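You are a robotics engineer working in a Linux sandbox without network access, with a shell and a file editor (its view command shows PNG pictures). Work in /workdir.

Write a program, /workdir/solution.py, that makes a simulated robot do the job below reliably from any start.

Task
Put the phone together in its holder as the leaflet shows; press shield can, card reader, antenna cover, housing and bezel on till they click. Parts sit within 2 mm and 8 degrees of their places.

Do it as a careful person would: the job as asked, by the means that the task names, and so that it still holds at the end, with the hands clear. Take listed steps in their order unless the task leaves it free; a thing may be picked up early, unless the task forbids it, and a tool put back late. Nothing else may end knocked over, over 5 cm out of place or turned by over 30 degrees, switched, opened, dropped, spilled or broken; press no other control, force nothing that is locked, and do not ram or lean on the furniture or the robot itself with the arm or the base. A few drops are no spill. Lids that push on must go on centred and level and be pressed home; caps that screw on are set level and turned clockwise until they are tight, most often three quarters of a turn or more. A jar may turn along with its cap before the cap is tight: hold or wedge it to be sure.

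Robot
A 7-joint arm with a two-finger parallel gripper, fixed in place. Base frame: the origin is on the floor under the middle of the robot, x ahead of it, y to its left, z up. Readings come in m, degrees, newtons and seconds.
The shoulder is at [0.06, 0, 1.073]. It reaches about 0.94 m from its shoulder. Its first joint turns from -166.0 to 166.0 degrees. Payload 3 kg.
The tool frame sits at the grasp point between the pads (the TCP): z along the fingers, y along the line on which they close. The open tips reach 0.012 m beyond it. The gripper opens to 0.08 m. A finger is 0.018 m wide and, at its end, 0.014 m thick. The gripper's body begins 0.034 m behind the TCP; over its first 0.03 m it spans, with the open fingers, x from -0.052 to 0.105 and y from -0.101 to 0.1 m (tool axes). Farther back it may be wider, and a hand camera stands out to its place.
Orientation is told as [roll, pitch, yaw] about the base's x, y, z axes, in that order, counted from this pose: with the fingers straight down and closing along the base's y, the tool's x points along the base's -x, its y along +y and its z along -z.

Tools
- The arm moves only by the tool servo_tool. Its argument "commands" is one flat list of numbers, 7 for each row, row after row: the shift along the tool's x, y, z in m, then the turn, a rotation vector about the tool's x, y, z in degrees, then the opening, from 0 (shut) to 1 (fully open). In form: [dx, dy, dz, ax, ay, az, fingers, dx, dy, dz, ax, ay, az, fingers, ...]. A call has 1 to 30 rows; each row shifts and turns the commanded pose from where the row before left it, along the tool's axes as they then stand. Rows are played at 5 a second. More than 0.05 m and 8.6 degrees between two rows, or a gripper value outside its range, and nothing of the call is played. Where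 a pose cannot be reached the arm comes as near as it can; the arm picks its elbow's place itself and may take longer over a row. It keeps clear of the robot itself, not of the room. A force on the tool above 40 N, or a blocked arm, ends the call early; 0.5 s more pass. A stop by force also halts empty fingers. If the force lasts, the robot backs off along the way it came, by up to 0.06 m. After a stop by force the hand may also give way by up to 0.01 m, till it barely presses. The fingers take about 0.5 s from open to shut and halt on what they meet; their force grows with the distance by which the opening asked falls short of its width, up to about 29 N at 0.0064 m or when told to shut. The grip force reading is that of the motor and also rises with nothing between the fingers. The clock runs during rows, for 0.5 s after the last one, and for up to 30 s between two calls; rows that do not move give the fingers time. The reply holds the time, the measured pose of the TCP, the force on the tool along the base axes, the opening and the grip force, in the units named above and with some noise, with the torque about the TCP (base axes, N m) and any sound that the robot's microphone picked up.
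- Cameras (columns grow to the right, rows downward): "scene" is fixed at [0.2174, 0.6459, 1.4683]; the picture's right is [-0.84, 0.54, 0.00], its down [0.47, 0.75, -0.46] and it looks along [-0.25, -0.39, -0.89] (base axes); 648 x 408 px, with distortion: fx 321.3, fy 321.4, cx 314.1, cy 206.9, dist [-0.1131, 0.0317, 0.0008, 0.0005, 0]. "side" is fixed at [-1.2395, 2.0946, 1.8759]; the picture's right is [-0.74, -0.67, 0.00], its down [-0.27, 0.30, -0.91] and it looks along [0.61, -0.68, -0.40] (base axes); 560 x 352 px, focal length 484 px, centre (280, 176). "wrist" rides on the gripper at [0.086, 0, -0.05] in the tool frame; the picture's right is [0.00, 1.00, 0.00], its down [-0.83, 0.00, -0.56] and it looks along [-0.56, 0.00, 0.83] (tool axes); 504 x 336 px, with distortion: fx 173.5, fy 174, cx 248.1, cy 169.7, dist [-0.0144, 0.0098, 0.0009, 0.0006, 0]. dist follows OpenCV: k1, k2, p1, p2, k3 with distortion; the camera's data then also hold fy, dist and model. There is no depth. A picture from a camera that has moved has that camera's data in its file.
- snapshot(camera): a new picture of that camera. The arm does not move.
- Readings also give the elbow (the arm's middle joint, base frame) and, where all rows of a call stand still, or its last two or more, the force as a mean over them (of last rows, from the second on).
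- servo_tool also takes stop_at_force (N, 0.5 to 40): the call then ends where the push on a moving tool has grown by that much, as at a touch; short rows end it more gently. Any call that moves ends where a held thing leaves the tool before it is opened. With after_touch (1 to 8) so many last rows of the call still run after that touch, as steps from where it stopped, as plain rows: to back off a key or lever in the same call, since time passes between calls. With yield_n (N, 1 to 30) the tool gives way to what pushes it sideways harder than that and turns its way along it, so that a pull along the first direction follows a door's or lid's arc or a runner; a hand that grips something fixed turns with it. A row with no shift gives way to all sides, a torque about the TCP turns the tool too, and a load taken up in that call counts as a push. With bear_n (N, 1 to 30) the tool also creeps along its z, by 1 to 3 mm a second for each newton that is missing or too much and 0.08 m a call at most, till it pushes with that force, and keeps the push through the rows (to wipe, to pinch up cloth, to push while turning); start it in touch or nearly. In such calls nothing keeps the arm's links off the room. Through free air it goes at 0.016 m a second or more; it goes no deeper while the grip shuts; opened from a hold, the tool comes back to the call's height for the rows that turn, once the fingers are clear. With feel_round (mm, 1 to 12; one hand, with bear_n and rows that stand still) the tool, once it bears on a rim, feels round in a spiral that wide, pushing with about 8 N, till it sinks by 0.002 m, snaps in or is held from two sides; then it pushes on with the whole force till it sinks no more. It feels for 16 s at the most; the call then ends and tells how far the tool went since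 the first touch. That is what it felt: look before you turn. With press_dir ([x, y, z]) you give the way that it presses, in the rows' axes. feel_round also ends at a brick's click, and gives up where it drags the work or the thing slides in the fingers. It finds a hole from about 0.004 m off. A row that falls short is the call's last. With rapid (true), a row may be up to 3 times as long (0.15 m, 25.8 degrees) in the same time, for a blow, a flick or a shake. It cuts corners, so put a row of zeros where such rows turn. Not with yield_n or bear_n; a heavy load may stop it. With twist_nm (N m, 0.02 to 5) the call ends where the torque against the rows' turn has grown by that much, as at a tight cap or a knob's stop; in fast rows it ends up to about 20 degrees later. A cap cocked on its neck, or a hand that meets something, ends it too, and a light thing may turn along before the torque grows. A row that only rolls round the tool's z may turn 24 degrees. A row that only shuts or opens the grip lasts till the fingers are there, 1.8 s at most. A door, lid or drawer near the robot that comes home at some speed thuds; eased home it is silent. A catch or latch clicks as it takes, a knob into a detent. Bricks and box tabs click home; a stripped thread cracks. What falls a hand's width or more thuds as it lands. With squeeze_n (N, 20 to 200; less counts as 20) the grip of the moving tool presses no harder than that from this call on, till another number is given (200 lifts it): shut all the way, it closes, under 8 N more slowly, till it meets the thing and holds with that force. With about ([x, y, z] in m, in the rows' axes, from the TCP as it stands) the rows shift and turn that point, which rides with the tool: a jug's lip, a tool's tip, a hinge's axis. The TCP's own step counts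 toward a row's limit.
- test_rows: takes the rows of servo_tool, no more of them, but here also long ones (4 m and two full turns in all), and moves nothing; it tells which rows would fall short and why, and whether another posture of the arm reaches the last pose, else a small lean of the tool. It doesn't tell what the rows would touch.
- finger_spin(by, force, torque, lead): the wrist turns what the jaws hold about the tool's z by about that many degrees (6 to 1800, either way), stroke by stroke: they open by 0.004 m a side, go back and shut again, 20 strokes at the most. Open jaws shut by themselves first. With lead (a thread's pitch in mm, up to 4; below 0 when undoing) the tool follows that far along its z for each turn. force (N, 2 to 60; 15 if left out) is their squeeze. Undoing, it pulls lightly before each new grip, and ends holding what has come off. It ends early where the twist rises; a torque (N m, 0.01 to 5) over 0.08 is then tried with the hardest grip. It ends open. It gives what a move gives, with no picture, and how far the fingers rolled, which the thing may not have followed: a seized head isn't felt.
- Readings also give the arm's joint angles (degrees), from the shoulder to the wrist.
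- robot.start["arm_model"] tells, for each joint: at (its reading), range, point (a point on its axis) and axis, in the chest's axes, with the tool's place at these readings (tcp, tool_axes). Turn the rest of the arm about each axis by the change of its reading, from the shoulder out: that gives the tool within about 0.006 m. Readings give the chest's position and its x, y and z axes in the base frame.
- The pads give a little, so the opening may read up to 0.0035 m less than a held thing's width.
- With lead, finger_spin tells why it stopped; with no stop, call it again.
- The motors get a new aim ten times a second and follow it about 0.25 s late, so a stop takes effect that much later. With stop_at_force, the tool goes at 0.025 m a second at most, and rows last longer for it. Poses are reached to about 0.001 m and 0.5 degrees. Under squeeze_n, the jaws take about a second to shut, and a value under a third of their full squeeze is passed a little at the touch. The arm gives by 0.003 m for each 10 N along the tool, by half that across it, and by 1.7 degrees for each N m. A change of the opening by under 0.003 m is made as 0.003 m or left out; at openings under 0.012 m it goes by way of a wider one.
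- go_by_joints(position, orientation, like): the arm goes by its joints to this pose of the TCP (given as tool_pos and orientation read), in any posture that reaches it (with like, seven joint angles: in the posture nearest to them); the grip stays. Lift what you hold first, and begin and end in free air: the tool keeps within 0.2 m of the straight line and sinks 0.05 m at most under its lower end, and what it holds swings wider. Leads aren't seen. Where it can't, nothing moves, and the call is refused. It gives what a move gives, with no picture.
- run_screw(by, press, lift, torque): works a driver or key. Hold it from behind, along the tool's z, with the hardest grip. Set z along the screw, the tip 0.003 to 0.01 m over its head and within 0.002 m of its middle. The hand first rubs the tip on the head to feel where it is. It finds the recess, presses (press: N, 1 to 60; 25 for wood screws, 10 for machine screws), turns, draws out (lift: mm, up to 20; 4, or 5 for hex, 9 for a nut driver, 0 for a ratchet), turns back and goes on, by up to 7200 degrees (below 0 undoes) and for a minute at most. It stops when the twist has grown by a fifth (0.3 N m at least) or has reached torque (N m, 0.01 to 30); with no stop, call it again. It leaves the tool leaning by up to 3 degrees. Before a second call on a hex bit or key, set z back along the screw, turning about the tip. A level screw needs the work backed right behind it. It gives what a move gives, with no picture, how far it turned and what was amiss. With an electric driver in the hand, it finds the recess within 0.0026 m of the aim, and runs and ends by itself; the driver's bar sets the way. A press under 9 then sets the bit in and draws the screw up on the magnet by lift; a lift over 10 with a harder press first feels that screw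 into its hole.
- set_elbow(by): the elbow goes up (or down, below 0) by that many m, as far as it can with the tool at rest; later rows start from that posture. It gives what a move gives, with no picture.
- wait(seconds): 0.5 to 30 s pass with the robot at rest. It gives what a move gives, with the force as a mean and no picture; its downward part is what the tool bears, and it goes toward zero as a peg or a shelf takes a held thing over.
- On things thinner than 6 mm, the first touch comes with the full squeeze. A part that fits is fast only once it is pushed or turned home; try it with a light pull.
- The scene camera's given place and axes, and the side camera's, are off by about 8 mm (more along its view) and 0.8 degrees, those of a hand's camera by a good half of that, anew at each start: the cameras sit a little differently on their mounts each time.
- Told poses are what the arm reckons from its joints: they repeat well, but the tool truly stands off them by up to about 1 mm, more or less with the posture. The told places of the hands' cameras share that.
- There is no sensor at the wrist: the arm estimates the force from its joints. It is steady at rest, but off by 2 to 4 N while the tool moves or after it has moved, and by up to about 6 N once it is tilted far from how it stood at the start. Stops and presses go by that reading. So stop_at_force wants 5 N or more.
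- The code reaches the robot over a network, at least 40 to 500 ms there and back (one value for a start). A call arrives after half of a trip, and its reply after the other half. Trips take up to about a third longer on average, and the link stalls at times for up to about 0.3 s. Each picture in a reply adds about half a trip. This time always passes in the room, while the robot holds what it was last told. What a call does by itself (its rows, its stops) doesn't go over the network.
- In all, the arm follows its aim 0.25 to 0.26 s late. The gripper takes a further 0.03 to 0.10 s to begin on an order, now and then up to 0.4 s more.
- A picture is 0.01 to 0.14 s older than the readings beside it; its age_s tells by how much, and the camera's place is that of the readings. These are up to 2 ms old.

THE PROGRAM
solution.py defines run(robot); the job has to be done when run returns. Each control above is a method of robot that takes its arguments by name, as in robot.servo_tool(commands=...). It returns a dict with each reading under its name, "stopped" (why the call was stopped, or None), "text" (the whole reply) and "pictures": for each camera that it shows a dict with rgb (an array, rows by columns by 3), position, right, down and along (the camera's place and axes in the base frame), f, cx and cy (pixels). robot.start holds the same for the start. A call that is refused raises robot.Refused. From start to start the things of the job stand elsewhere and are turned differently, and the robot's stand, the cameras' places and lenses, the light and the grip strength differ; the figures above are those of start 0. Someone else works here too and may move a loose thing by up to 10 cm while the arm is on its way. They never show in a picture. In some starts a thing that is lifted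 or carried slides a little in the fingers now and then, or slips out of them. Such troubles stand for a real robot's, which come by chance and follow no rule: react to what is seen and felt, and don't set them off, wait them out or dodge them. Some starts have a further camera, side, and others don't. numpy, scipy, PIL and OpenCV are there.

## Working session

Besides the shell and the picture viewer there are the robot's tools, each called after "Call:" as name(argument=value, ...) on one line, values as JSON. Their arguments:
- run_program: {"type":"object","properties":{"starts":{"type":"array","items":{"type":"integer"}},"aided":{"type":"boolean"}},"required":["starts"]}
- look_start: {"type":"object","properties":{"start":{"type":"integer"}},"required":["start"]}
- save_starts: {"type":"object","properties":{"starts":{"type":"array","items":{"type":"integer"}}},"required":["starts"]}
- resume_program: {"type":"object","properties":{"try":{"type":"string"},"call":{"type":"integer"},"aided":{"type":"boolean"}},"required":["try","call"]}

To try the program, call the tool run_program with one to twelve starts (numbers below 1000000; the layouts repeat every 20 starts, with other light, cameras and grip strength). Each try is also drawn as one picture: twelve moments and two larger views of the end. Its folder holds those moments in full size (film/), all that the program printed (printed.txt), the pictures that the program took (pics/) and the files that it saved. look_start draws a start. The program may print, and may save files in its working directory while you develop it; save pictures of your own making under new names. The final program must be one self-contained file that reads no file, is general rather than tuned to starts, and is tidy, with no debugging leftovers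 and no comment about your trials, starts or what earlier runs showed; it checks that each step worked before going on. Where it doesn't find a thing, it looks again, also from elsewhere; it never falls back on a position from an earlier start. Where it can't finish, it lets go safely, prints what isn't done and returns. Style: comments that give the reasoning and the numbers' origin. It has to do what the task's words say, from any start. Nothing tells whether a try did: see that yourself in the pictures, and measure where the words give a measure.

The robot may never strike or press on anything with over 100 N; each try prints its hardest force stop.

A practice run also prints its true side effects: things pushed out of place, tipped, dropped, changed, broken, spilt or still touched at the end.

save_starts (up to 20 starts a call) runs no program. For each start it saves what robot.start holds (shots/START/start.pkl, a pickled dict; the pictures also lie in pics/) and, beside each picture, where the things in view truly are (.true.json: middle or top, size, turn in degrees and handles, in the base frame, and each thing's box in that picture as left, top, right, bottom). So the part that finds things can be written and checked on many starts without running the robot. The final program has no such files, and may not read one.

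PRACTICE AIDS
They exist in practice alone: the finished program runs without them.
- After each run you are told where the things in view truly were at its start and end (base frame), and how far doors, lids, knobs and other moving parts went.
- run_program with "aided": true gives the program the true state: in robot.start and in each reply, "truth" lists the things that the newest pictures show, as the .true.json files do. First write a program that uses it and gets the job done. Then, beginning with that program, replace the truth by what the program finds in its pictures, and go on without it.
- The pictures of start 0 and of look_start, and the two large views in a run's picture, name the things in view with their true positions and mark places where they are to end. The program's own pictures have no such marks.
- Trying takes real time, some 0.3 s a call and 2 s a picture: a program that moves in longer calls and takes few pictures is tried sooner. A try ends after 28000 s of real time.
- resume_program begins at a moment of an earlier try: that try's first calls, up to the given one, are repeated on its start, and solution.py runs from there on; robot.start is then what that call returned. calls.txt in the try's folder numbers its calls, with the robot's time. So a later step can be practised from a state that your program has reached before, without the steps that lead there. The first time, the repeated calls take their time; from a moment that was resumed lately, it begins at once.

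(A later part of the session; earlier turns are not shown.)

```bash
cd /workdir && cat src/d_plan.py
```

```text
# ---------------------------------------------------------------- planning
def rim(x0, x1, y0, y1, z, step):
    """Points round a rectangle that lies across the tool."""
    points = lattice(np.linspace(x0, x1, int((x1 - x0) / step) + 2), np.linspace(y0, y1, int((y1 - y0) / step) + 2), [z])
    return points[np.isin(points[:, 0], (x0, x1)) | np.isin(points[:, 1], (y0, y1))]


# One finger, from its pad outward: 18 wide, 14 thick at the tip and 16 at 18 mm above it.
FINGER = np.concatenate([rim(-9, 9, 0, 14 + up / 9, TIPS - up, 3) for up in (0, 4, 8, 13, 17, 30, 44)])
BODY = np.concatenate([rim(-52, 45, -101, 101, -34, 10), rim(45, 105, -35, 35, -34, 10)])
TURNS = np.array(sorted(range(-180, 180, 30), key=abs))  # all round, the least first
HOOK_LEAN, BACK_LEAN = 36, -20  # the steepest leans either way: the gripper's body is then 10 mm above the mat


@dataclass(frozen=True)
class Grip:
    part: Part
    turn: float  # the heading, counted from the part's yaw: 0 and 180 close along its y
    shift: float  # of the fingers from the part's middle, along the heading
    lean: float
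    gap: float  # between each open finger and the part

    @property
    def span(self):
        """The part's extent along the line on which the fingers close."""
        return self.part.size @ np.abs(spin(self.turn)[:2, 1])

    @property
    def opening(self):
        return self.span + 2 * self.gap

    def tool(self, pose):
        """TCP and heading with the fingers' lowest edge level with the part's underside."""
        heading = pose[3] + self.turn
        axes = attitude(heading, self.lean)
        # Leaning fingers hold with their low corner, so that goes near the part's middle.
        pad, corner = (axes @ (x * np.sign(self.lean), 0, TIPS) for x in (-7, -9))
        return pose[:3] + spin(heading)[:, 0] * self.shift - (pad[0], pad[1], corner[2]), heading


class Bench:
    """Where everything stands, and where that leaves room for the hand."""

    def __init__(self, arm, mat):
        self.arm = arm
        self.mat = mat  # its y points away from the robot
        self.frame = mat.copy()  # the phone frame's middle and yaw, at the mat's height
        self.leaflet = np.r_[placed((0, 140, -MAT_THICKNESS), mat), mat[3]]  # as near as it can stand
        self.loose = {}  # by name: the part, the way up that it lies, and its pose
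        self.fitted = []

    def set_frame(self, frame):
        self.frame = frame
        self.mat = np.r_[frame[:3], self.mat[3] + wrap(frame[3] - self.mat[3], 180)]

    def seat(self, part):
        return np.r_[placed(np.add(part.seat, DECK * UP), self.frame), self.frame[3]]

    def leaflet_gap(self, points, half_width=LEAFLET_HALF_WIDTH):
        x, y, z = np.moveaxis(local(points, self.leaflet), -1, 0)
        lean = np.radians(LEAFLET_LEAN)
        return np.maximum(z * np.sin(lean) - y * np.cos(lean), np.abs(x) - half_width)

    def on_mat(self, part, pose):
        """Whether it lies flat on the bare mat."""
        return pose[2] == self.mat[2] and not part.tilt

    def taken(self, part, pose):
        """Whether a loose part is known to lie there already."""
        return any(overlap(part, pose, other, where) and (part.tilt or abs(pose[2] - where[2]) < 3)
                   for other, where in self.loose.values())

    def bears(self, part, pose):
        """Whether the part could lie level there: its middle borne, its rim (less 2 mm of doubt) cutting into nothing."""
        width, length = np.maximum(part.size / 2 - 2, 0.5)
        ground = self.ground(placed([(0, 0, 0), *rim(-width, width, -length, length, 0, 4)], pose), part.name)
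        return np.abs([ground[0] - pose[2], ground.max() - pose[2]]).max() < 4

    def in_place(self, part, pose):
        """Whether this pose is the part's place, within the task's limits and what a picture may be off."""
        seat = self.seat(part)
        return np.linalg.norm(pose[:2] - seat[:2]) < 2.5 and abs(wrap(pose[3] - seat[3], part.period)) < 8

    def covers(self, part, other):
        return part.clicks and overlap(part, self.seat(part), other, self.seat(other))

    def known(self):
        """All parts whose whereabouts are known, with their poses."""
        return [*self.loose.values(), *((part, self.seat(part)) for part in self.fitted)]

    def uncovered(self):
        """The fitted parts that just lie in their pockets, with nothing over them yet."""
        return [part for part in self.fitted if not any(self.covers(other, part) for other in self.fitted)]

    def boxes(self, but=None):
        """What stands on the mat, but for the named part: pose, size and height of each."""
        fixed = [((0, 0, 0), PLATE, PLATE_TOP), ((0, 0, 0), PHONE, DECK + RIBS)]
        fixed += [((0, 0, 0), size, STOPS_TOP) for size in STOPS] + [(place, *GUIDES[1:]) for place in GUIDES[0]]
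        # Only a part's first marking can stand higher than its body.
        fixed += [(np.add(part.seat, (patch.x, patch.y, DECK)), (patch.width, patch.length), patch.z)
                  for part in self.fitted for patch in part.patches[:2]]
        return ([(np.r_[placed(place, self.frame), self.frame[3]], size, height) for place, size, height in fixed]
                + [(pose, part.size, part.height) for part, pose in self.loose.values() if part.name != but])

    def ground(self, points, but=None):
        """The top of what stands at these places, but for the named part."""
        return np.max([np.where((np.abs(local(points, pose)[..., :2]) * 2 < size).all(-1),
                                pose[2] + height, self.mat[2] - MAT_THICKNESS)
                       for pose, size, height in self.boxes(but) + [(self.mat, MAT, 0)]], 0)

    def under_fingers(self, tcp, heading, part, span=0, opening=0):
        """The highest thing, other than the part, under the fingertips as they close from the opening to the span."""
        swept = lattice(np.linspace(-9.5, 9.5, 8), np.linspace(span / 2, opening / 2 + 14.5, 10), [0])
        return self.ground(tcp + np.r_[swept, -swept] @ spin(heading).T, part.name).max()

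    def room(self, points, part):
        """For each point, the gap to the nearest thing other than this part."""
        boxes = self.boxes(part.name)
        if points[:, 2].min() < self.mat[2] - 0.1:  # down at the table, the mat is in the way too
            boxes.append((self.mat, MAT, 0))
        # The leaflet's place may be 10 mm off, so only a quarter of the last 13 mm before it counts.
        gaps = [np.maximum(self.leaflet_gap(points) - 10, self.leaflet_gap(points) / 4)]
        for pose, size, height in boxes:
            own = local(points, pose)
            beyond = np.c_[np.abs(own[:, :2]) - np.divide(size, 2), own[:, 2] - height]
            gaps.append(np.linalg.norm(np.maximum(beyond, 0), axis=1) + np.minimum(beyond.max(1), 0))
        return np.min(gaps, 0)

    def clearance(self, tcp, heading, lean, opening, part):
        """The hand's least gap to anything at this pose; below 0 where the arm cannot get there."""
        if not self.arm.reaches(tcp, heading, lean):
            return -99
        finger = FINGER + (0, opening / 2, 0)
        hand = tcp + np.concatenate([BODY, finger, finger * (1, -1, 1)]) @ attitude(heading, lean).T
        return min(self.room(hand, part).min(), hand[:len(BODY), 2].min() - self.mat[2])

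    def open_spot(self, tcp):
        """The nearest place at this height where the upright hand can turn freely."""
        # The body's corners sweep a circle of 114 mm.
        rearward = spin(self.leaflet[3])[:, 1]
        while self.leaflet_gap(tcp + UP * 34 + rearward * 114, np.inf) < 15:
            tcp = tcp - rearward * 3
        while not self.arm.reaches(tcp, self.arm.bearing(tcp)):
            tcp = tcp - spin(self.arm.bearing(tcp))[:, 0] * 3
        return tcp

    def grip_room(self, grip, pose):
        """The hand's least gap to anything else, with the fingers open and on the part."""
        tcp, heading = grip.tool(pose)
        if not self.on_mat(grip.part, pose):  # there the fingers may stand on whatever leaves them 2.5 mm to hold
            tcp = tcp + UP * (grip.part.height - 1.5)
        room = self.clearance(tcp, heading, grip.lean, grip.opening, grip.part)
        return min(room, self.clearance(tcp, heading, grip.lean, grip.span, grip.part)) if room > 1 else room

    def rank(self, grip, pose):
        """How well the grip suits what comes next, a turn over or the seat: low is good, None not at all."""
        part = grip.part
        if not self.on_mat(part, pose) or wrap(grip.turn - 90 * (1 - part.axis), 180):
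            return None
        if not part.seat:  # so low that it outweighs the cost of the lean
            return -10 if (grip.lean, grip.shift) == (HOOK_LEAN, *part.shifts) else None
        shift = round(spin(grip.turn)[1 - part.axis, 0]) * grip.shift
        if grip.lean or shift not in part.shifts or not self.arm.reaches(*grip.tool(self.seat(part))):
            return None
        return part.shifts.index(shift)

    def best_grip(self, part, pose, failed=()):
        """The best grip and the pose (one of the part's look-alikes) that it counts from, or None.

        Best is one that leads straight into the seat; then square-on, upright, centred and
        roomy. A grip askew turns the part as it closes, which will do for putting it aside.
        """
        options = []
        for turn, lean, gap in itertools.product(range(0, 360, 15), (0, 12, -12, BACK_LEAN, 24, 30, HOOK_LEAN), (4, 2)):
            # Of a leaning part's sides, only those across its axis still stand upright.
            askew = abs(wrap(turn - 90 * (1 - part.axis), 180 if part.tilt else 90))
            # With the finger's middle over the part's end, half of the pad still holds; 4 mm of it will do at a pinch.
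            end = 5 if askew > 15 else part.size[turn // 90 % 2] / 2
            shifts = (0, end / 2, end, *part.shifts) + (() if askew or lean else (end + 2.5, end + 5))
            for shift in {*shifts, *np.negative(shifts)}:
                grip = Grip(part, turn, shift, lean, gap)
                if grip.opening > 80 or grip in failed:
                    continue
                rank = self.rank(grip, pose)
                cost = (8 + 4 * abs(shift) / end if rank is None else rank) + askew / 4 + abs(lean) / 5 + 4 - gap
                for quarter in range(0, 360, part.period):
                    turning = abs(self.arm.unwound(pose, pose[3] + quarter + turn) - self.arm.heading)
                    options.append((cost + turning / 200, grip, pose + (0, 0, 0, quarter)))
        best, choice = np.inf, None
        for cost, grip, alike in sorted(options, key=lambda option: option[0]):
            if cost >= best:
                break
            room = self.grip_room(grip, alike)
            cost += 3 * max(0, 3.5 - room)
            if room > 1 and cost < best:
                best, choice = cost, (grip, alike)
        return choice

    def free_pose(self, grip):
        """Where the held part can be put down on the mat so as to be gripped well from there."""
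        part, radius = grip.part, grip.part.radius
        spots = lattice(*(np.arange(-half + radius + 10, half - radius - 9, 8) for half in np.divide(MAT, 2)), [0])
        spots = placed(spots, self.mat)
        # A finger and its gaps need 25 mm all round; with that much, nearer is better.
        merit = np.minimum(self.room(spots, part), radius + 25) - np.linalg.norm(spots - self.arm.tcp, axis=1) / 50
        merit -= [np.linalg.norm(self.open_spot(spot) - spot) for spot in spots]
        poses = [np.r_[spots[i], self.arm.heading - grip.turn + turn] for i in np.argsort(-merit)[::5] for turn in TURNS]
        regrips = [Grip(part, turn, shift, 0 if part.seat else HOOK_LEAN, 4)
                   for turn in range(0, 360, 90) for shift in {part.shifts[0], -part.shifts[0]}]

        def suits(pose):
            return any(self.rank(regrip, pose) is not None and self.grip_room(regrip, pose) > 3.5 for regrip in regrips)

        roomy = (pose for pose in poses if self.grip_room(grip, pose) > 3)
        first = next(roomy, poses[0])
        return next(filter(suits, itertools.chain([first], roomy)), first)

    def over_seat(self, part):
        """TCP and heading with shut fingers on the seated part, as far as can be off anything taller beside it."""
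        seat, arm = self.seat(part), self.arm
        heading = min(seat[3] + 90 * (1 - part.axis) + np.array([0, 180]),
                      key=lambda heading: (not arm.reaches(seat[:3], heading), abs(arm.unwound(seat, heading) - arm.heading)))
        spots = placed(sorted(lattice(*[(0, 4, -4)] * 2, [part.height + SPRING * part.clicks]), key=np.linalg.norm), seat)
        tops = [max(spot[2], self.under_fingers(spot, heading, part)) for spot in spots]
        return np.r_[spots[np.round(tops, 1).argmin(), :2], min(tops) + TIPS], heading

    def onto(self, part, pose):
        """TCP, heading and lean with shut fingers on the part's top; None where they have no room."""
        for lean, shift, turn in itertools.product((0, 24, HOOK_LEAN), (0, 5, -5, 9, -9), TURNS):
            tcp, heading = Grip(part, self.arm.heading + turn - pose[3], shift, lean, 0).tool(pose)
            if self.clearance(tcp + UP * part.height, heading, lean, 0, part) > 1:
                return tcp + UP * part.height, heading, lean
        return None

    def way_out(self, part, pose, tcp, heading, lean):
        """The shift that slides the part, with these fingers on it, to where it has the most room; or None."""
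        width, length = part.size / 2
        sides, merits = placed(rim(-width, width, -length, length, 2, 4), pose), {}
        for distance, turn in itertools.product((12, 24, 36, 48), TURNS):
            shift = spin(self.mat[3] + turn)[:, 0] * distance
            gaps = [self.room(sides + share * shift, part).min() for share in np.linspace(0, 1, 5)]
            if (min(gaps) > min(gaps[0], 2) - 0.5
                    and self.ground(sides + shift, part.name).min() >= min(pose[2], self.mat[2])
                    and all(self.clearance(tcp + share * shift, heading, lean, 0, part) > 0.5 for share in (0.3, 0.6, 1))):
                # A finger and its gaps need 22 mm; with that much, shorter is better.
                cramped = np.linalg.norm(self.open_spot(tcp + shift) - tcp - shift)
                merits[tuple(shift)] = min(gaps[-1], 22) - distance / 8 - cramped / 4
        return np.array(max(merits, key=merits.get)) if merits else None

    def hook_path(self, grip):
        """TCPs, heading and lean that draw a part, hanging aslant from the fingers, over an end of the mat.

        The part is held at the fingers' forward corner, 7 mm ahead of the TCP. That corner goes
        in an arc about the part's free end, which the edge holds back 7 mm below the mat's top.
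        """
        part = grip.part
        radius = part.size[1] / 2 + grip.shift - 0.5
        # Leaning back spares the part some of its swivel, but a short part would not reach down to the edge.
        lean = BACK_LEAN if radius > 16 else 0
        angles = np.radians(np.arange(30, 121, 15) - lean)
        lowest = 2 - 16 * np.sin(np.radians(lean))  # the rear corner passes over the mat
        arc = np.c_[radius * np.cos(angles), 0 * angles, np.maximum(lowest, radius * np.sin(angles) - 7)]
        # It starts with a run-up, as the edge may be a little off.
        arc = np.r_[[arc[0] + (6, 0, 0)], arc] - attitude(0, lean) @ (-7, 0, TIPS)
        edges = [np.r_[placed((end * MAT[0] / 2, y, 0), self.mat), self.mat[3] + 90 - 90 * end]
                 for end in (1, -1) for y in range(-75, 61, 15)]
        swept = rim(-radius / 3, 20, -grip.span / 2, grip.span / 2, 0, 4)

        def merit(edge):
            room = min(self.clearance(tcp, edge[3], lean, grip.span, part) for tcp in placed(arc, edge))
            return min(room, self.room(placed(swept, edge), part).min(), 6) - np.linalg.norm(edge[:3] - self.arm.tcp) / 200

        edge = max(edges, key=merit)
        return placed(arc, edge), edge[3], lean
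```

```bash
cd /workdir && head -c 29000 src/e_job.py
```

```text
# ---------------------------------------------------------------- the job
CRUISE = 63  # the TCP above the mat: the fingertips then pass 7 mm over the finished phone
LIKELY, SURE = 0.5, 0.9  # likenesses: bare mat stays under 0.3, upright parts seen close pass 1.2
EMPTY = 1.5  # empty fingers read 0, the thinnest part 3
SPRING = 1.3  # a part that clicks rests this much higher till it is pressed
CHAMFER = 2.1  # on a pocket's chamfer a part stands 1.3 mm to this high, on the ribs higher
# The chamfers catch a part from 1.2 mm off, so the search for a pocket takes steps of that size.
SEARCH = sorted(lattice(*[np.arange(-1, 2)] * 2) * 1.2, key=np.linalg.norm)[:5]
SPIRAL = np.array([spin(angle)[:, 0] * angle / 288 for angle in range(0, 721, 30)])  # two turns, out to 2.5 mm


class Job:
    def __init__(self, robot):
        self.robot, self.arm = robot, Arm(robot)
        self.mount = np.zeros(6)
        self.bench = None
        self.off_plate = None  # the frame's pose less that of the holder's plate
        self.held = None  # the grip, while there is a part in it
        self.lead = 0  # how far the held part's underside lies under the fingertips
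        self.rejected = Counter()  # how often each part has failed the check since it was put in
        self.earlier = {}  # for each set of stations, its first views and the parts known then
        self.start_afresh()

    def start_afresh(self):
        """Forgets what was learnt while a part was being sought and gripped."""
        self.spill = None  # where it slipped out of the fingers
        self.sought = False  # whether the bench was surveyed for it
        self.misses = 0  # how often in vain
        self.looked = []  # where it was sought close up
        self.failed = set()  # grips that met something else

    # ------------------------------------------------------------ getting about
    def travel(self, tcp, heading, lean=0):
        """Up, over everything and round to this heading; the hand turns only where it has room."""
        arm, bench = self.arm, self.bench
        tcp = np.r_[tcp[:2], max(tcp[2], self.cruise())]
        self.lift()
        start, end = bench.open_spot(arm.tcp), bench.open_spot(tcp)
        if np.linalg.norm(start - arm.tcp) > 2:
            arm.move(start)
        # A leaning hand that turned would swing the whole wrist about, so it turns upright.
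        if abs(arm.lean) > 2:
            arm.move(start, arm.heading)
        arm.move(end, heading)
        if lean:
            arm.move(end, heading, lean)
        if np.linalg.norm(tcp - end) > 0:
            arm.move(tcp)

    def cruise(self):
        """The TCP's height for getting about; a part that fell may stand up over the holder."""
        return self.bench.mat[2] + CRUISE + self.lead + (0 if self.spill is None else 15)

    def lift(self):
        by = self.cruise() - self.arm.tcp[2]
        if by > 3:
            self.arm.rise(by, 10)

    def vantage(self, point, heading, height=CRUISE, back=86):
        """The TCP and heading nearest to those with the point this far behind the TCP."""
        heading = self.arm.turnable(point, heading)
        wish = np.r_[point[:2], self.bench.mat[2] + height] + spin(heading)[:, 0] * back
        tcp = self.bench.open_spot(wish)
        return tcp, self.arm.turnable(tcp, heading), np.linalg.norm(tcp - wish)

    def look(self, point, heading, height=CRUISE, back=86):
        """A picture of the point; with back at 86 the camera is straight above it."""
        self.travel(*self.vantage(point, heading, height, back)[:2])
        return self.arm.view(self.mount)

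    def probe(self, tcp, heading, lean=0, doubt=3):
        """Shut fingers feel for a surface that they should meet at this TCP; by how much it is higher."""
        self.arm.opening = 0
        self.travel(tcp, heading, lean)
        self.arm.move(tcp + UP * (min(doubt, 10) + 7))
        return self.arm.touch(tcp[2], beyond=doubt)

    # ------------------------------------------------------------ getting to know the bench
    def find_bench(self):
        """The mat from afar, then the holder and the leaflet from above."""
        arm = self.arm
        views = [View(self.robot.start["pictures"][name]) for name in ("scene", "wrist")]
        mat, fit = find_mat(views)
        dbg('mat', mat, fit)
        # A mat in full view scores about 1; otherwise the hand camera sweeps round the robot.
        for bearing in arm.bearing(arm.tcp) + np.array([0, -45, -90, 45, 90]):
            if fit > 0.6:
                break
            arm.move(np.r_[arm.shoulder[:2] + 450 * spin(bearing)[:2, 0], arm.tcp[2]], bearing)
            views.append(arm.view(self.mount))
            mat, fit = find_mat(views)
        if fit <= 0.6:
            raise Trouble("the mat is nowhere to be seen")
        mat[3] = arm.bearing(mat) - 90 + wrap(mat[3] - arm.bearing(mat) + 90, 180)
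        bench = self.bench = Bench(arm, mat)
        # Across at the present height first: the leaflet stands 265 tall.
        tcp, heading, _ = self.vantage(placed((0, -120, 0), mat), mat[3] + 90, 230)
        arm.move(np.r_[tcp[:2], max(tcp[2], arm.tcp[2])], heading)
        views = [self.look(placed((x, y, 0), mat), mat[3] + 90, 230) for x, y in ((0, -120), (0, -40))]
        edges = outline(HOLDER, 20)
        fits = [climb(lambda poses: edge_score(views[0], edges, poses), mat + (0, 0, 0, turn), (30, 30, 25, 6), (3, 3, 5, 1))
                for turn in (0, 180)]
        dbg('holder', fits)
        bench.set_frame(max(fits, key=lambda fit: fit[1])[0])
        bench.leaflet = find_leaflet(views, bench.mat)[0]
        return views

    def calibrate_camera(self, overviews):
        """The gold dots from four sides give the camera's mount, a touch gives their height."""
        bench = self.bench
        ahead, middle = bench.mat[3] + 90, placed(GOLD_DOTS.mean(0), bench.frame)
        views = []
        for turns in ((-90, 0, 90, 180), (135, 45, -45)):
            views += [self.look(middle, ahead + turn, back=back) for turn in turns for back in (0, 64)]
            # The dots also settle which way round the frame lies.
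            mount, frame, good = max((calibrate(views, self.mount, bench.frame + (0, 0, 0, turn)) for turn in (0, 180)),
                                     key=lambda fit: fit[2])
            if good >= 12:
                break
        else:
            raise Trouble("the frame's gold dots do not show")
        middle = placed(GOLD_DOTS.mean(0), frame)
        bench.set_frame(frame)
        # The empty battery pocket is bare deck; the pictures' guess of its height is good to 10 mm.
        self.arm.opening = 0
        self.travel(middle, ahead + 90)
        self.arm.touch(middle[2] + TIPS, beyond=20)
        self.arm.rise(5)
        self.arm.touch(self.arm.tcp[2] - 5, beyond=20)
        frame[2] = self.arm.tcp[2] - TIPS - DECK
        self.mount, frame, good = calibrate(views, mount, frame)
        bench.set_frame(frame)
        bench.leaflet, fit = find_leaflet([view.remount(self.mount) for view in overviews], bench.mat)
        self.off_plate = frame - self.plate()
        dbg('cal', self, good, fit)

    def plate(self):
        bench = self.bench
        ahead = min(bench.mat[3] + np.array([0, 180]), key=lambda heading: abs(wrap(heading - self.arm.heading)))
        return fit_plate([self.look(bench.frame, ahead + turn, 90) for turn in (0, 180)], bench.frame)

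    def follow_holder(self):
        """The mat is loose, and turning or sliding a part can shift it by a few mm with all that is on it."""
        bench = self.bench
        shift = self.plate() + self.off_plate - bench.frame
        bench.set_frame(bench.frame + shift)
        bench.loose = {name: (part, pose + shift) for name, (part, pose) in bench.loose.items()}
        dbg('follow', self, shift)

    # ------------------------------------------------------------ finding a part
    def survey(self):
        """Looks all over the bench, and notes the parts that lie upright on the mat.

        Gives the survey, the first views from the same places, and the parts known then or now.
        """
        bench, xs = self.bench, (-180, -70, 70, 180)
        stations = ([(x, -130, 90, 90) for x in xs] + [(x, -30, 90, 90) for x in xs[::-1]]
                    + [(-15, -40, 0, 78), (15, 40, 180, 78)] + [(x, 130, 270, 90) for x in xs])
        dx, dy = ((0, 0), (30, 25), (-30, -25))[self.misses % 3]  # if need be, again from elsewhere
        self.sought = bool(self.earlier)
        views = [self.look(placed((x + dx, y + dy, 0), bench.mat), bench.mat[3] + turn, height)
                 for x, y, turn, height in stations]
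        survey = Survey(views, bench, bench.mat, np.divide(MAT, 2) + (80, 50), 10)
        bench.loose.clear()
        # Best likenesses are dealt first. A faint part shows up once the others are accounted for.
        for _ in range(2):
            for likeness, part, pose in survey.sightings([p for p in PARTS if p not in bench.fitted and p.name not in bench.loose]):
                if likeness > LIKELY and part.name not in bench.loose and not bench.taken(part, pose):
                    bench.loose[part.name] = part, pose
                    dbg('found', part, pose, likeness)
        dbg('survey', self)
        earlier, known = self.earlier.setdefault((dx, dy), (views, bench.known()))
        return survey, earlier, known + bench.known()

    def close_up(self, part, pose, heading):
        """A survey of the place from as nearly above it, and as near this heading, as there is room for."""
        back = 86 - max(0, part.radius - 12)  # the picture ends 20 mm behind the spot under the camera
        turn = min(TURNS, key=lambda turn: self.vantage(pose, heading + turn, back=back)[2] + abs(turn) / 6)
        # From so near, markings score 1.5 or more, a plain underside 0.7 at most.
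        return Survey([self.look(pose, heading + turn, back=back)], self.bench, pose, (12, 12), part.radius + 2, markings=1)

    def inspect(self, part, look, pose):
        """A close look where the part seemed to lie in this way; if it is there, it is noted anew."""
        bench, close_ups = self.bench, []
        bench.loose.pop(part.name, None)
        plan = bench.best_grip(look, pose, self.failed)
        # Seen from the heading of the grip, what is left of the camera's errors cancels.
        heading = plan[0].tool(plan[1])[1] if plan else self.arm.heading
        expected = bench.on_mat(look, pose) and not self.sought
        marked = [part] if expected else [look for look in part.looks if look.seat]
        for turn in (0, 90):
            close_ups.append(self.close_up(part, pose, heading + turn))
            for name, (other, was) in bench.loose.items():
                if np.linalg.norm(was[:2] - pose[:2]) < part.radius + other.radius + 30:
                    now, likeness = close_ups[-1].judge(other, was)
                    bench.loose[name] = other, now if likeness > SURE else was
            sightings = close_ups[-1].sightings(marked, not expected)
            if sightings and sightings[0][0] > SURE:
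                break
        else:
            sightings = [sighting for view in close_ups for sighting in view.sightings(part.looks, True)]
        likeness, look, pose = max(sightings, key=lambda sighting: sighting[0], default=(0, look, pose))
        dbg('found', look, pose, likeness)
        dbg('inspect', self, look, pose, likeness)
        # A touch tells a part from a print or a shadow, and gives its height. There is no call for it
        # where the part lies as expected, and one that plainly leans would only slide off.
        real = likeness > SURE and look.seat
        spared = real and (not self.failed if look.tilt else expected and bench.on_mat(look, pose))
        way = likeness > LIKELY and not spared and bench.onto(look, pose)
        if way:
            high = self.probe(*way, doubt=look.height + 5)
            real = pose[2] + look.height + high > bench.under_fingers(*way[:2], part) + 0.9
            dbg('feel', self, high, pose[2] + look.height + high - bench.under_fingers(*way[:2], part))
            if not look.tilt and (high > 1.5 or not bench.on_mat(look, pose)):
                pose = pose + (0, 0, high, 0)
        if real:
            bench.loose[part.name] = look, pose
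        return real

    def locate(self, part):
        """The part, the way up that it lies, and its pose."""
        bench = self.bench
        if part.name in bench.loose and self.inspect(part, *bench.loose[part.name]):
            return bench.loose[part.name]
        survey, earlier, known = self.survey()
        if part.name in bench.loose and self.inspect(part, *bench.loose[part.name]):
            return bench.loose[part.name]
        for pose in survey.changes(earlier, known, part):
            dbg('try', self, part, pose, -1)
            if self.inspect(part, part, pose):
                return bench.loose[part.name]

        def promise(sighting):
            """A part lands near where it fell, markings seldom mislead, and a place that led nowhere is less likely."""
            likeness, look, pose = sighting
            fell_here = self.spill is not None and np.linalg.norm(pose[:2] - self.spill[:2]) < part.radius + 45
            in_vain = sum(np.linalg.norm(pose[:2] - place) < 10 for place in self.looked)
            return likeness + 0.5 * fell_here + 0.3 * bool(look.seat) - 0.25 * in_vain

        # It may lie where another part lay or lies. The holder is full of look-alikes, so they get only half of the looks.
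        tried, looks = {False: [], True: []}, [look for look in part.looks if look.seat or not look.tilt]
        for _, look, pose in sorted(survey.sightings(looks, True), key=promise, reverse=True):
            places = tried[pose[2] > bench.mat[2]]
            if len(places) < 6 and all(np.linalg.norm(pose[:2] - place) > 10 for place in places):
                places.append(pose[:2])
                self.looked.append(pose[:2])
                dbg('try', self, look, pose, _)
                if self.inspect(part, look, pose):
                    return bench.loose[part.name]
        self.misses += 1
        raise Trouble("it is nowhere to be seen")

    # ------------------------------------------------------------ handling a part
    def pick(self, grip, pose):
        arm, bench, part = self.arm, self.bench, grip.part
        tcp, heading = grip.tool(pose)
        on_mat = bench.on_mat(part, pose)
        # Off the mat, the fingertips must not sink into a pocket, or they would close on its ribs.
        lowest = -1.5 if on_mat else max(0, bench.under_fingers(tcp, heading, part, grip.span, grip.opening) - pose[2])
        arm.opening = grip.opening
        self.travel(tcp, heading, grip.lean)
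        arm.move(tcp + UP * (max(PLATE_TOP, part.height) + 6), heading, grip.lean)
        arm.move(arm.tcp - UP * 4, step=2)
        high = max(lowest, arm.touch(tcp[2] + max(0, lowest), beyond=2) + max(0, lowest))
        dbg('pick', self, grip, pose, high, tcp)
        del bench.loose[part.name]
        if high > (2 if on_mat else part.height - 1.5):
            self.failed.add(grip)
            raise Trouble("a finger met something beside it")
        floor = tcp[2] + high
        # Only a part that is bound for its seat, or to be turned over, has to stick out under the fingertips.
        lead = 0.5 if bench.rank(grip, pose) is None else max(0.5, part.tip)
        # The joints lag by about 0.5 mm; a second step the same way makes up for the first one's lag.
        for above in (5, 2, 0):
            arm.move(np.r_[tcp[:2], floor + lead + above], step=4)
        arm.grip(0)
        dbg('grip', self, arm.width, arm.tcp[2] - floor, arm.tcp - tcp)
        if arm.width < EMPTY:
            if not on_mat:
                self.failed.add(grip)
            raise Trouble("the fingers are empty")
        if arm.width > grip.span + 3:
            self.failed.add(grip)
            arm.grip(grip.opening)
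            raise Trouble("the fingers caught something beside it")
        self.held, self.lead = grip, arm.tcp[2] - (floor if on_mat else tcp[2])
        self.rejected[part] = 0
        self.start_afresh()

    def release(self):
        """Takes the touch's load off first, or the fingers would sink and wedge as they open."""
        self.arm.rise(1.5)
        self.arm.grip(min(80, self.arm.width + 4.5))
        self.held, self.lead = None, 0
        self.lift()

    def put_aside(self):
        grip = self.held
        self.lift()
        pose = self.bench.free_pose(grip)
        tcp, heading = grip.tool(pose)
        self.travel(tcp, heading, grip.lean)
        self.arm.move(tcp + UP * (self.lead + 16))
        high = self.arm.touch(tcp[2] + self.lead, beyond=self.lead)
        dbg('aside', self, high)
        self.release()
        self.bench.loose[grip.part.name] = grip.part, pose

    def turn_over(self):
        """Taken with the fingers leaning one way and put down with the other lean, a part turns by 56 degrees.

        That topples one that stood on its side. One that lay flat is also drawn over the
        mat's edge, where it swivels between the pads till it trails behind them.
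        """
        arm, grip, length = self.arm, self.held, self.held.part.size[1]
        self.lead = length
        if length > grip.part.height:
            path, heading, lean = self.bench.hook_path(grip)
            self.travel(path[0], heading, lean)
            arm.move(path[0] + UP * 8)
            for tcp in path:
                arm.move(tcp, step=2)
        # The rear corner, which now comes down first, lies 13 mm behind the forward one.
        self.held = replace(grip, shift=-grip.shift - 13, lean=BACK_LEAN)
        dbg('turned', self)

    def insert(self):
        """Lowers the held part into its place, feeling round for it if need be; whether it went in."""
        arm, grip, part, width = self.arm, self.held, self.held.part, self.arm.width
        tcp, heading = grip.tool(self.bench.seat(part))
        tcp[2] += self.lead + SPRING * part.clicks
        # Where the fingertips land first, on the ribs or on a later part, it has to drop the rest of the way.
        short = max(0, self.bench.under_fingers(tcp, heading, part, grip.span + 2, grip.span) + TIPS - tcp[2])
        tcp[2] += short
        self.travel(tcp, heading)
        dbg('hover', self, part)
        # The pads give by up to 1 mm; any other width means that the part is askew or has slid.
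        if abs(arm.width - width) > 0.6 or not -1.8 < arm.width - grip.span < 0.5:
            return False
        arm.move(tcp + UP * 12, heading)
        for offset in SEARCH:
            arm.move(np.r_[tcp[:2] + spin(heading)[:2, :2] @ offset, max(arm.tcp[2] - 4, tcp[2] + 6)], step=2.5)
            high = arm.touch(tcp[2])
            dbg('put', self, offset, high, tcp)
            if SEATED < high < CHAMFER - short and not arm.snapped:
                # A firmer push makes the arm give sideways; the rest is done once the part is free.
                arm.rise(3)
                high = arm.touch(tcp[2], beyond=4, force=10)
                dbg('put', self, offset, high, tcp)
            if high < max(SEATED, CHAMFER - short) or arm.snapped:
                return True
            if high > RIBS + 2:  # it has tilted in the fingers
                return False
            arm.rise(7)
        return False

    def bring(self, part):
        """One go at taking the part to its place; False where it only got into a better position."""
        bench = self.bench
        look, pose = self.locate(part)
        # It may have fallen in by itself; and one failed check is no reason yet to pull it out.
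        if look == part and bench.in_place(part, pose) and self.rejected[part] < 2:
            del bench.loose[part.name]
            return True
        plan = bench.best_grip(look, pose, self.failed)
        if plan is None:
            self.slide_clear(look, pose)
            return False
        self.pick(*plan)
        suited = bench.rank(*plan) is not None
        if suited and not look.seat:
            self.turn_over()
        elif suited and self.insert():
            self.release()
            return True
        self.put_aside()
        # The frame is light, and a tug at it can shake parts out of their pockets.
        if pose[2] > bench.mat[2] or (suited and look.seat):
            self.check(bench.uncovered())
        return False

    def slide_clear(self, part, pose):
        """Where no grip has room, shut fingers on the part's top draw it into the open."""
        bench = self.bench
        self.failed.clear()
        del bench.loose[part.name]
        way = bench.onto(part, pose)
        shift = way and bench.way_out(part, pose, *way)
        if shift is None:
            raise Trouble("the fingers have no room beside it")
        self.probe(*way, doubt=part.height if part.tilt else 3)
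        # 6 N are more than the force reading may be off, so the fingers follow a part that slides down an edge.
        self.arm.drag(np.linspace(0, shift, int(np.linalg.norm(shift) / 2)), bear_n=6)
        dbg('slid', self, shift)
        bench.loose[part.name] = part, pose + (*shift, 0)

    # ------------------------------------------------------------ checking and pressing
    def shows_in_place(self, part):
        """Whether the part shows upright in its place, from one of two sides."""
        seat, heading = self.bench.seat(part), self.arm.heading
        for turn in (0, 90):
            pose, likeness = self.close_up(part, seat, heading + turn).judge(part, seat + (0, 0, SPRING * part.clicks, 0))
            dbg('seat', self, part, local(pose[:3], seat), pose[3] - seat[3], likeness)
            if likeness > LIKELY and self.bench.in_place(part, pose):
                return True
        return False

    def seated(self, part):
        """Whether the part looks and feels to be in its place; if so, the fingers are left on it.

        The pockets leave 0.5 mm of play, so a part at the right height is also in the right place.
        """
        way = self.bench.over_seat(part)
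        if not self.shows_in_place(part):
            return False
        high = self.probe(*way)
        dbg('top', self, high)
        if SEATED < high < RIBS + 1.5:  # it sits on a rib, and a little rubbing finds the pocket
            self.arm.drag(SPIRAL)
            high = self.probe(*way)
            dbg('rubbed', self, high)
        return abs(high) < (CHAMFER if part.clicks else CHAMFER / 2)

    def reject(self, part):
        self.bench.loose[part.name] = part, self.bench.seat(part)
        self.rejected[part] += 1

    def check(self, parts):
        """Those of these fitted parts that have left their places are due again."""
        for part in parts:
            if not self.seated(part):
                self.bench.fitted.remove(part)
                self.reject(part)

    def secure(self, part):
        """Checks the part just put in, and presses it home if it is one that clicks; whether all is well."""
        if self.seated(part):
            if not part.clicks:
                return True
            self.arm.press()
        if not self.arm.snapped:
            self.reject(part)
        return self.arm.snapped

    def let_go(self):
        """Frees the hand after trouble: what it still holds goes on the mat, unless it has clicked in."""
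        arm, width = self.arm, np.inf
        if self.held:
            while arm.width < width - 0.5:  # fingers that have just lost the part are still on their way
                width = arm.width
                arm.grip(0)
            if arm.width < EMPTY:
                self.held, self.lead, self.spill = None, 0, arm.tcp
            elif arm.snapped:
                self.release()
            else:
                self.put_aside()
        self.lift()

    def missing(self):
        return [part for part in PARTS if not self.bench or part not in self.bench.fitted]

    def assemble(self):
        """Always the first part that is not in. One that fell on its back may take six goes."""
        arm, bench, goes, current = self.arm, self.bench, Counter(), None
        while self.missing():
            part = self.missing()[0]
            goes[part] += 1
            if goes[part] > 24:
                raise Trouble(f"the {part.name} would not go in")
            try:
                self.let_go()
                if goes[part] > 2:
                    self.follow_holder()
                if part != current:
                    current, arm.snapped = part, False
                    self.start_afresh()
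                    self.check([other for other in bench.uncovered() if bench.covers(part, other)])
                # What has clicked is home, and must not be pulled at again.
                elif arm.snapped or (self.bring(part) and (arm.snapped or self.secure(part))):
                    bench.fitted.append(part)
            except Trouble as trouble:
                print(f"{part.name}: {trouble}")
                dbg('trouble', self, part)
                goes[part] += 2

    def run(self):
        try:
            self.calibrate_camera(self.find_bench())
            self.assemble()
        except Trouble as trouble:
            print(f"Stopped: {trouble}. Not fitted:", ", ".join(part.name for part in self.missing()))
        if self.bench:
            with suppress(Trouble):
                self.let_go()
                self.arm.rise(60, 20)


def run(robot):
    Job(robot).run()
```

```bash
cd /workdir && tail -c +29001 src/e_job.py; cat src/dev.py; cat src/chaos.py 2>/dev/null || cat chaos.py
```

```text
# ================= development only =================
import pickle, time, traceback
np.set_printoptions(suppress=True, linewidth=200, precision=1)
import builtins
LOG = open('log.txt', 'w')
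def print(*a): builtins.print(*a, file=LOG, flush=True)
TRUTH, SHOTS, STATE = {}, [], {'clock': 0, 'calls': 0}
class Spy:
    def __init__(s, robot):
        s.r = robot; s.start = robot.start; s.Refused = robot.Refused; s.note(robot.start)
    def note(s, r):
        for t in r.get('truth') or []: TRUTH[t['name']] = t
        STATE['clock'] = r.get('clock', STATE['clock']); STATE['calls'] += 1; s.last = r if 'wrist_force' in r else s.last
        if 'heard' in r['text'] and 'snap' not in r['text']: print('   HEARD', [l for l in r['text'].split('\n') if 'heard' in l])
        if 'out of reach' in r['text'] or (r.get('stopped') and 'as was asked' not in r['stopped']): print('   STOP', [l for l in r['text'].split('\n') if 'reach' in l or 'stopped' in l], r['joint angles'], r['orientation'])
        return r
    def servo_tool(s, **k):
        if STATE['clock'] > STATE.get('cap', 4000): raise RuntimeError('dev time cap')
        return s.note(STATE.get('chaos', lambda f, k: f(**k))(s.r.servo_tool, k))
    def snapshot(s, **k): return s.note(s.r.snapshot(**k))
_view = Arm.view
def view(self, mount):
    v = _view(self, mount)
    SHOTS.append(dict(pic={k: x for k, x in v.picture.items() if k != 'rgb'}, tcp=v.tcp, axes=v.tool_axes, mount=mount, truth=dict(TRUTH), width=self.width, call=STATE['calls'] - 1))
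    return v
Arm.view = view
def tp(name):
    t = TRUTH.get(name)
    return None if t is None else np.r_[np.array(t['centre'][:2]) * 1000, t['foot_top_z'][0] * 1000, t['yaw']]
def terr(name, pose, period=360):
    t = tp(name)
    if t is None: return ''
    return '%s %.0f t%d' % (local(t[:3], pose), wrap(t[3] - pose[3], period), TRUTH[name]['tilt'])
def sight(J, p, q, like):
    n = p.name; t = tp(n); true = '' if t is None else ' true at %s t%d' % (np.round(local(t[:3], J.bench.mat)), TRUTH[n]['tilt'])
    return '%s %s%s %s like %.2f at %s' % (n, 'up' if p.seat else 'over', '/%d' % p.tilt if p.tilt else '', np.round(p.size), like, np.round(local(q[:3], J.bench.mat))) + true
def dbg(kind, *a):
    if kind == 'found':
        STATE.setdefault('like', {})[a[0].name] = a[2]; return
    if kind == 'marks':
        STATE['marks'] = a[1]; return
    if kind == 'touch':
        if a[1] < 99 and abs(a[0] - a[1]) >= .4: print('   TOUCH again', round(a[1], 1), round(a[0], 1))
        return
    J = a[0]; out = None
    if kind == 'cal':
        l = TRUTH.get('phone leaflet'); e = ''
        if l:
            lt = np.r_[(np.array(l['centre']) * 1000 - spin(l['yaw'])[:, 1] * 96.5)[:2], 740, l['yaw']]; e = (local(J.bench.leaflet[:3], lt)[:2], round(J.bench.leaflet[3] - lt[3], 1))
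        out = (a[1], J.mount, J.bench.frame, terr('phone frame', J.bench.frame), J.off_plate, 'leaf', round(a[2], 2), e); STATE['job'] = J
    elif kind == 'survey':
        STATE['missing'] = [p.name for p in PARTS if p.name not in J.bench.loose and p not in J.bench.fitted]
        out = ['missing', STATE['missing'], 'low', [(n, round(float(STATE['like'][n]), 2)) for n in J.bench.loose if STATE['like'][n] < .8]]
        out += [(p.name, terr(p.name, q, p.period)) for p, q in J.bench.loose.values() if tp(p.name) is not None and np.hypot(*(tp(p.name) - q)[:2]) > 3]
    elif kind in ('inspect', 'try'):
        if kind == 'inspect' and a[1].seat and J.bench.on_mat(a[1],a[2]) and a[3] > SURE: return
        out = [sight(J, *a[1:])]
    elif kind == 'follow': out = (np.round(a[1] @ np.eye(4), 1)[[0, 1, 3]], terr('phone frame', J.bench.frame))
    elif kind == 'turned': out = ('w %.1f' % J.arm.width,)
    elif kind == 'pick':
        g = a[1]; out = (g.part.name.upper(), 'like %.2f' % STATE['like'][g.part.name], 't%g s%g l%g g%g' % (g.turn, g.shift, g.lean, g.gap), J.bench.rank(g, a[2]), terr(g.part.name, a[2], g.part.period), 'floor %.1f' % a[3], (J.arm.tcp - a[4])[:2])
    elif kind == 'grip': out = ('w %.1f lead %.1f' % a[1:3], a[3][:2])
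    elif kind == 'hover': out = ('w %.1f' % J.arm.width,)
    elif kind == 'put': out = (a[1], 'high %.1f' % a[2], ((J.arm.tcp - a[3]) @ spin(J.bench.frame[3]))[:2])
    elif kind == 'seat': out = (a[2][:2], '%.1f like %.2f' % a[3:5], 'm%.1f' % STATE['marks'], terr(a[1].name, J.bench.seat(a[1]), a[1].period))
    elif kind in ('aside', 'top', 'rubbed', 'feel', 'slid'): out = np.round(a[1:], 1)
    elif kind == 'trouble': out = ('w %.1f' % J.arm.width, local(J.arm.tcp, J.bench.mat))
    else: out = a
    print('%4d %3d p%d %s' % (STATE['clock'], STATE['calls'] - 1, len(SHOTS), kind), *out)
_run = run
def run(robot):
    t0 = time.time()
    spy = Spy(robot)
    try: _run(spy)
    except Exception: print(traceback.format_exc()[-900:])
    J = STATE.get('job')
    if J:
        spy.snapshot(camera='scene')
        print('FINAL', len(J.bench.fitted), [(p.name, terr(p.name, J.bench.seat(p), p.period)) for p in J.bench.fitted if tp(p.name) is not None and (np.abs(local(tp(p.name)[:3], J.bench.seat(p))).max() > 1.9 or TRUTH[p.name]['tilt'] or abs(wrap(tp(p.name)[3] - J.bench.frame[3], p.period)) > 4)])
    pickle.dump((SHOTS, J and J.bench.frame, J and J.bench.leaflet), open('shots.pkl', 'wb'))
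    builtins.print('END', round(time.time() - t0), 's real', STATE['clock'], 's sim', STATE['calls'], 'calls')


# ---- development only: lets go of parts on the way, to practise the recoveries
STATE['cap'] = 3200; CH = {'done': set(), 'kind': None, 'p': 0.42}
_insert = Job.insert
def insert(self):
    rng = CH.setdefault('rng', np.random.default_rng(int(abs(self.bench.frame.sum()) * 1e4)))
    name = self.held.part.name
    if name not in CH['done']:
        CH['done'].add(name)
        if rng.random() < CH['p']: CH.update(kind=rng.choice(['lift', 'main', 'down'], p=[.08, .8, .12]), job=self, name=name)
    try: return _insert(self)
    finally: CH['kind'] = None
Job.insert = insert
def chaos(call, k):
    if not CH['kind']: return call(**k)
    rows = np.reshape(k['commands'], (-1, 7)); total = rows[:, :3].sum(0) * 1000; J = CH['job']
    flat = np.hypot(*rows[:, :2].T).sum() * 1000
    kind = 'main' if flat > 25 else 'lift' if total[2] < -15 else 'down' if total[2] > 10 else None
    if kind != CH['kind']: return call(**k)
    CH['kind'] = None
    at = int((len(rows) - 1) * CH['rng'].random() ** 0.7)
    rows = np.r_[rows, np.zeros((3, 7))][:at + 3]; rows[at:, 6] = min(1, (J.arm.width + 10) / 80)
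    r = call(commands=[float(x) for x in rows.ravel()])
    print('%4d %3d p%d chaos' % (STATE['clock'], STATE['calls'] - 1, len(SHOTS)), CH['name'].upper(), kind)
    return dict(r, stopped='the held thing left the tool')
STATE['chaos'] = chaos
```

```bash
cd /workdir && cat ep.sh; for s in 239 233 230 234 235 236 209 231 237 238 249; do echo "== $s"; grep -E " (cal|touch|TOUCH) |TOUCH" runs/032_start$s/log.txt | head -3 | cut -c1-260; done; head -12 runs/032_start239/log.txt | cut -c1-220
```

```text
#!/bin/bash
# ep.sh RUN FROM TO : compact log between two sim times
awk -v a=$2 -v b=$3 '{ if ($1 ~ /^[0-9]+$/) t=$1+0; if (t>=a && t<=b) print }' runs/$1/log.txt | grep -v " hover \|STOP \[\]\|held thing left the tool\|trouble w" | sed -E 's/np.float64//g; s/ +/ /g; s/\[ /[/g; s/\. / /g; s/\.\]/]/g; s/^ ?([0-9]+) [0-9]+ /\1 /; s/small camera/sc/g; s/main camera/mc/g; s/(charging|haptic|antenna|pouch|back|camera|main|card) ([a-z]+)/\2/g; s/survey missing/srv/; s/true at/true/; s/(grip w [^[]*).*/\1/; s/(floor [^ ]*).*/\1/; s/(put .*high [^ ]*).*/\1/' | cut -c1-125
== 239
  74  31 p12 cal 20 [-2.6  4.7  1.3  0.9  0.1  0.1] [308.9 422.4 747.2 135. ] [ -0.3 -18.2  17.8] 180 t0 [0.4 0.4 0.  0. ] leaf 0.84 (array([1.2, 2.1]), np.float64(1.5))
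== 233
  81  31 p12 cal 22 [10.  -2.1 -1.2  0.1 -0.   0.2] [570.1 470.2 749.3 -45. ] [-0.7 -0.9 15.7] 0 t0 [ 0.  -0.1  0.   0.1] leaf 0.88 (array([2.5, 4.5]), np.float64(1.7))
   TOUCH again 1.9 1.1
   TOUCH again 1.1 0.2
== 230
  68  30 p12 cal 22 [-5.  -1.1  4.7  0.6  0.1 -0.2] [321.3 436.  747.7 -45. ] [ 1.2 -0.2 17.3] -0 t0 [-0.1  0.   0.   0. ] leaf 0.81 (array([0.3, 1.6]), np.float64(1.3))
   TOUCH again 2.7 1.8
   TOUCH again 0.9 0.1
== 234
  75  31 p12 cal 20 [-2.5 -1.1 -5.9  0.4  0.  -0. ] [320.2 576.3 747.  -44.9] [ 1.5  1.  18. ] -0 t0 [ 0.4 -0.2  0.   0. ] leaf 0.96 (array([-1.7,  0.8]), np.float64(0.1))
   TOUCH again 3.1 2.6
   TOUCH again 1.5 -0.2
== 235
  71  31 p12 cal 25 [-3.8  2.4  7.  -0.6 -0.1 -0.2] [251.2 506.1 747.9 -45.1] [-0.1 -0.2 17.1] 0 t0 [-0.2 -0.1  0.   0. ] leaf 0.81 (array([1.7, 1.7]), np.float64(2.7))
== 236
  74  31 p12 cal 22 [-1.3 -2.8 -0.   0.8 -0.4 -0.4] [392.2 435.2 747.1 -44.8] [ 0.7  0.4 17.9] -0 t0 [-0.1 -0.1  0.   0. ] leaf 0.78 (array([-0.2,  0.2]), np.float64(0.9))
   TOUCH again 1.4 -0.1
   TOUCH again 7.0 -0.5
== 209
  80  30 p12 cal 23 [-3.2  4.2  2.7 -0.1  0.4  0.4] [286.3 611.7 747.3 -44.8] [-0.5  0.  17.7] -0 t0 [0.1 0.  0.  0.1] leaf 0.83 (array([-0. ,  1.8]), np.float64(-0.5))
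== 231
  81  31 p12 cal 22 [-1.2 -2.8  1.1  0.9 -0.2  0.1] [499.6 539.8 746.9 -45.1] [-1.3  0.4 18.1] 0 t0 [0.  0.  0.  0.1] leaf 0.66 (array([ 3.5, -2. ]), np.float64(1.7))
   TOUCH again 2.5 0.7
== 237
  68  30 p12 cal 22 [3.4 0.6 1.2 0.7 0.  0.3] [357.  470.4 747.4 -44.9] [ 0.3 -0.3 17.6] -0 t0 [0.  0.1 0.  0. ] leaf 0.66 (array([2.4, 2.8]), np.float64(0.1))
== 238
  70  30 p12 cal 24 [-2.6  0.1  4.7 -0.1  0.3 -0.1] [321.3 576.3 747.4 -45.1] [ 0.7  0.3 17.6] 0 t0 [-0.1 -0.1  0.   0. ] leaf 0.85 (array([ 0.9, -1.1]), np.float64(1.4))
   TOUCH again 1.4 0.1
== 249
  70  31 p12 cal 23 [ 0.   3.3 -4.7  0.4 -0.   0.3] [285.7 612.  747.1 -44.7] [ 0.2  0.2 17.9] -0 t0 [0. 0. 0. 0.] leaf 0.8 (array([-0.9,  1.7]), np.float64(1.8))
   TOUCH again 1.0 -0.6
   0   0 p0 mat [340. 424. 735. 138.] 1.0520664
   8   5 p2 holder [(array([320.5, 427.4, 746.2, -45. ]), np.float64(1.9504963187912794)), (array([320.5, 427.4, 746.2, 135. ]), np.float64(1.856352297504388))]
  74  31 p12 cal 20 [-2.6  4.7  1.3  0.9  0.1  0.1] [308.9 422.4 747.2 135. ] [ -0.3 -18.2  17.8] 180 t0 [0.4 0.4 0.  0. ] leaf 0.84 (array([1.2, 2.1]), np.float64(1.5))
 112  59 p26 survey missing ['shield can'] low []
 163  66 p27 pick SMALL CAMERA like 0.94 t0 s0 l0 g4 0 [-0.  -0.4 -0.2] -0 t0 floor 0.0 [0.3 0.1]
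 168  70 p27 grip w 10.0 lead 2.8 [-0.8  0.1]
 170  71 p27 chaos SMALL CAMERA main
   STOP [] [53.2, 24.2, -1.3, 129.6, 1.2, 26.2, -4.6] [0.0, -0.1, 55.5]
small camera: the held thing left the tool
 172  72 p27 trouble w 20.0 [58.8 58.7 65.7]
 186  79 p29 follow [ 0.  -0.2  0.1] [ -0.2 -18.4  17.8] 180 t0
 224 107 p43 survey missing ['shield can'] low []
```

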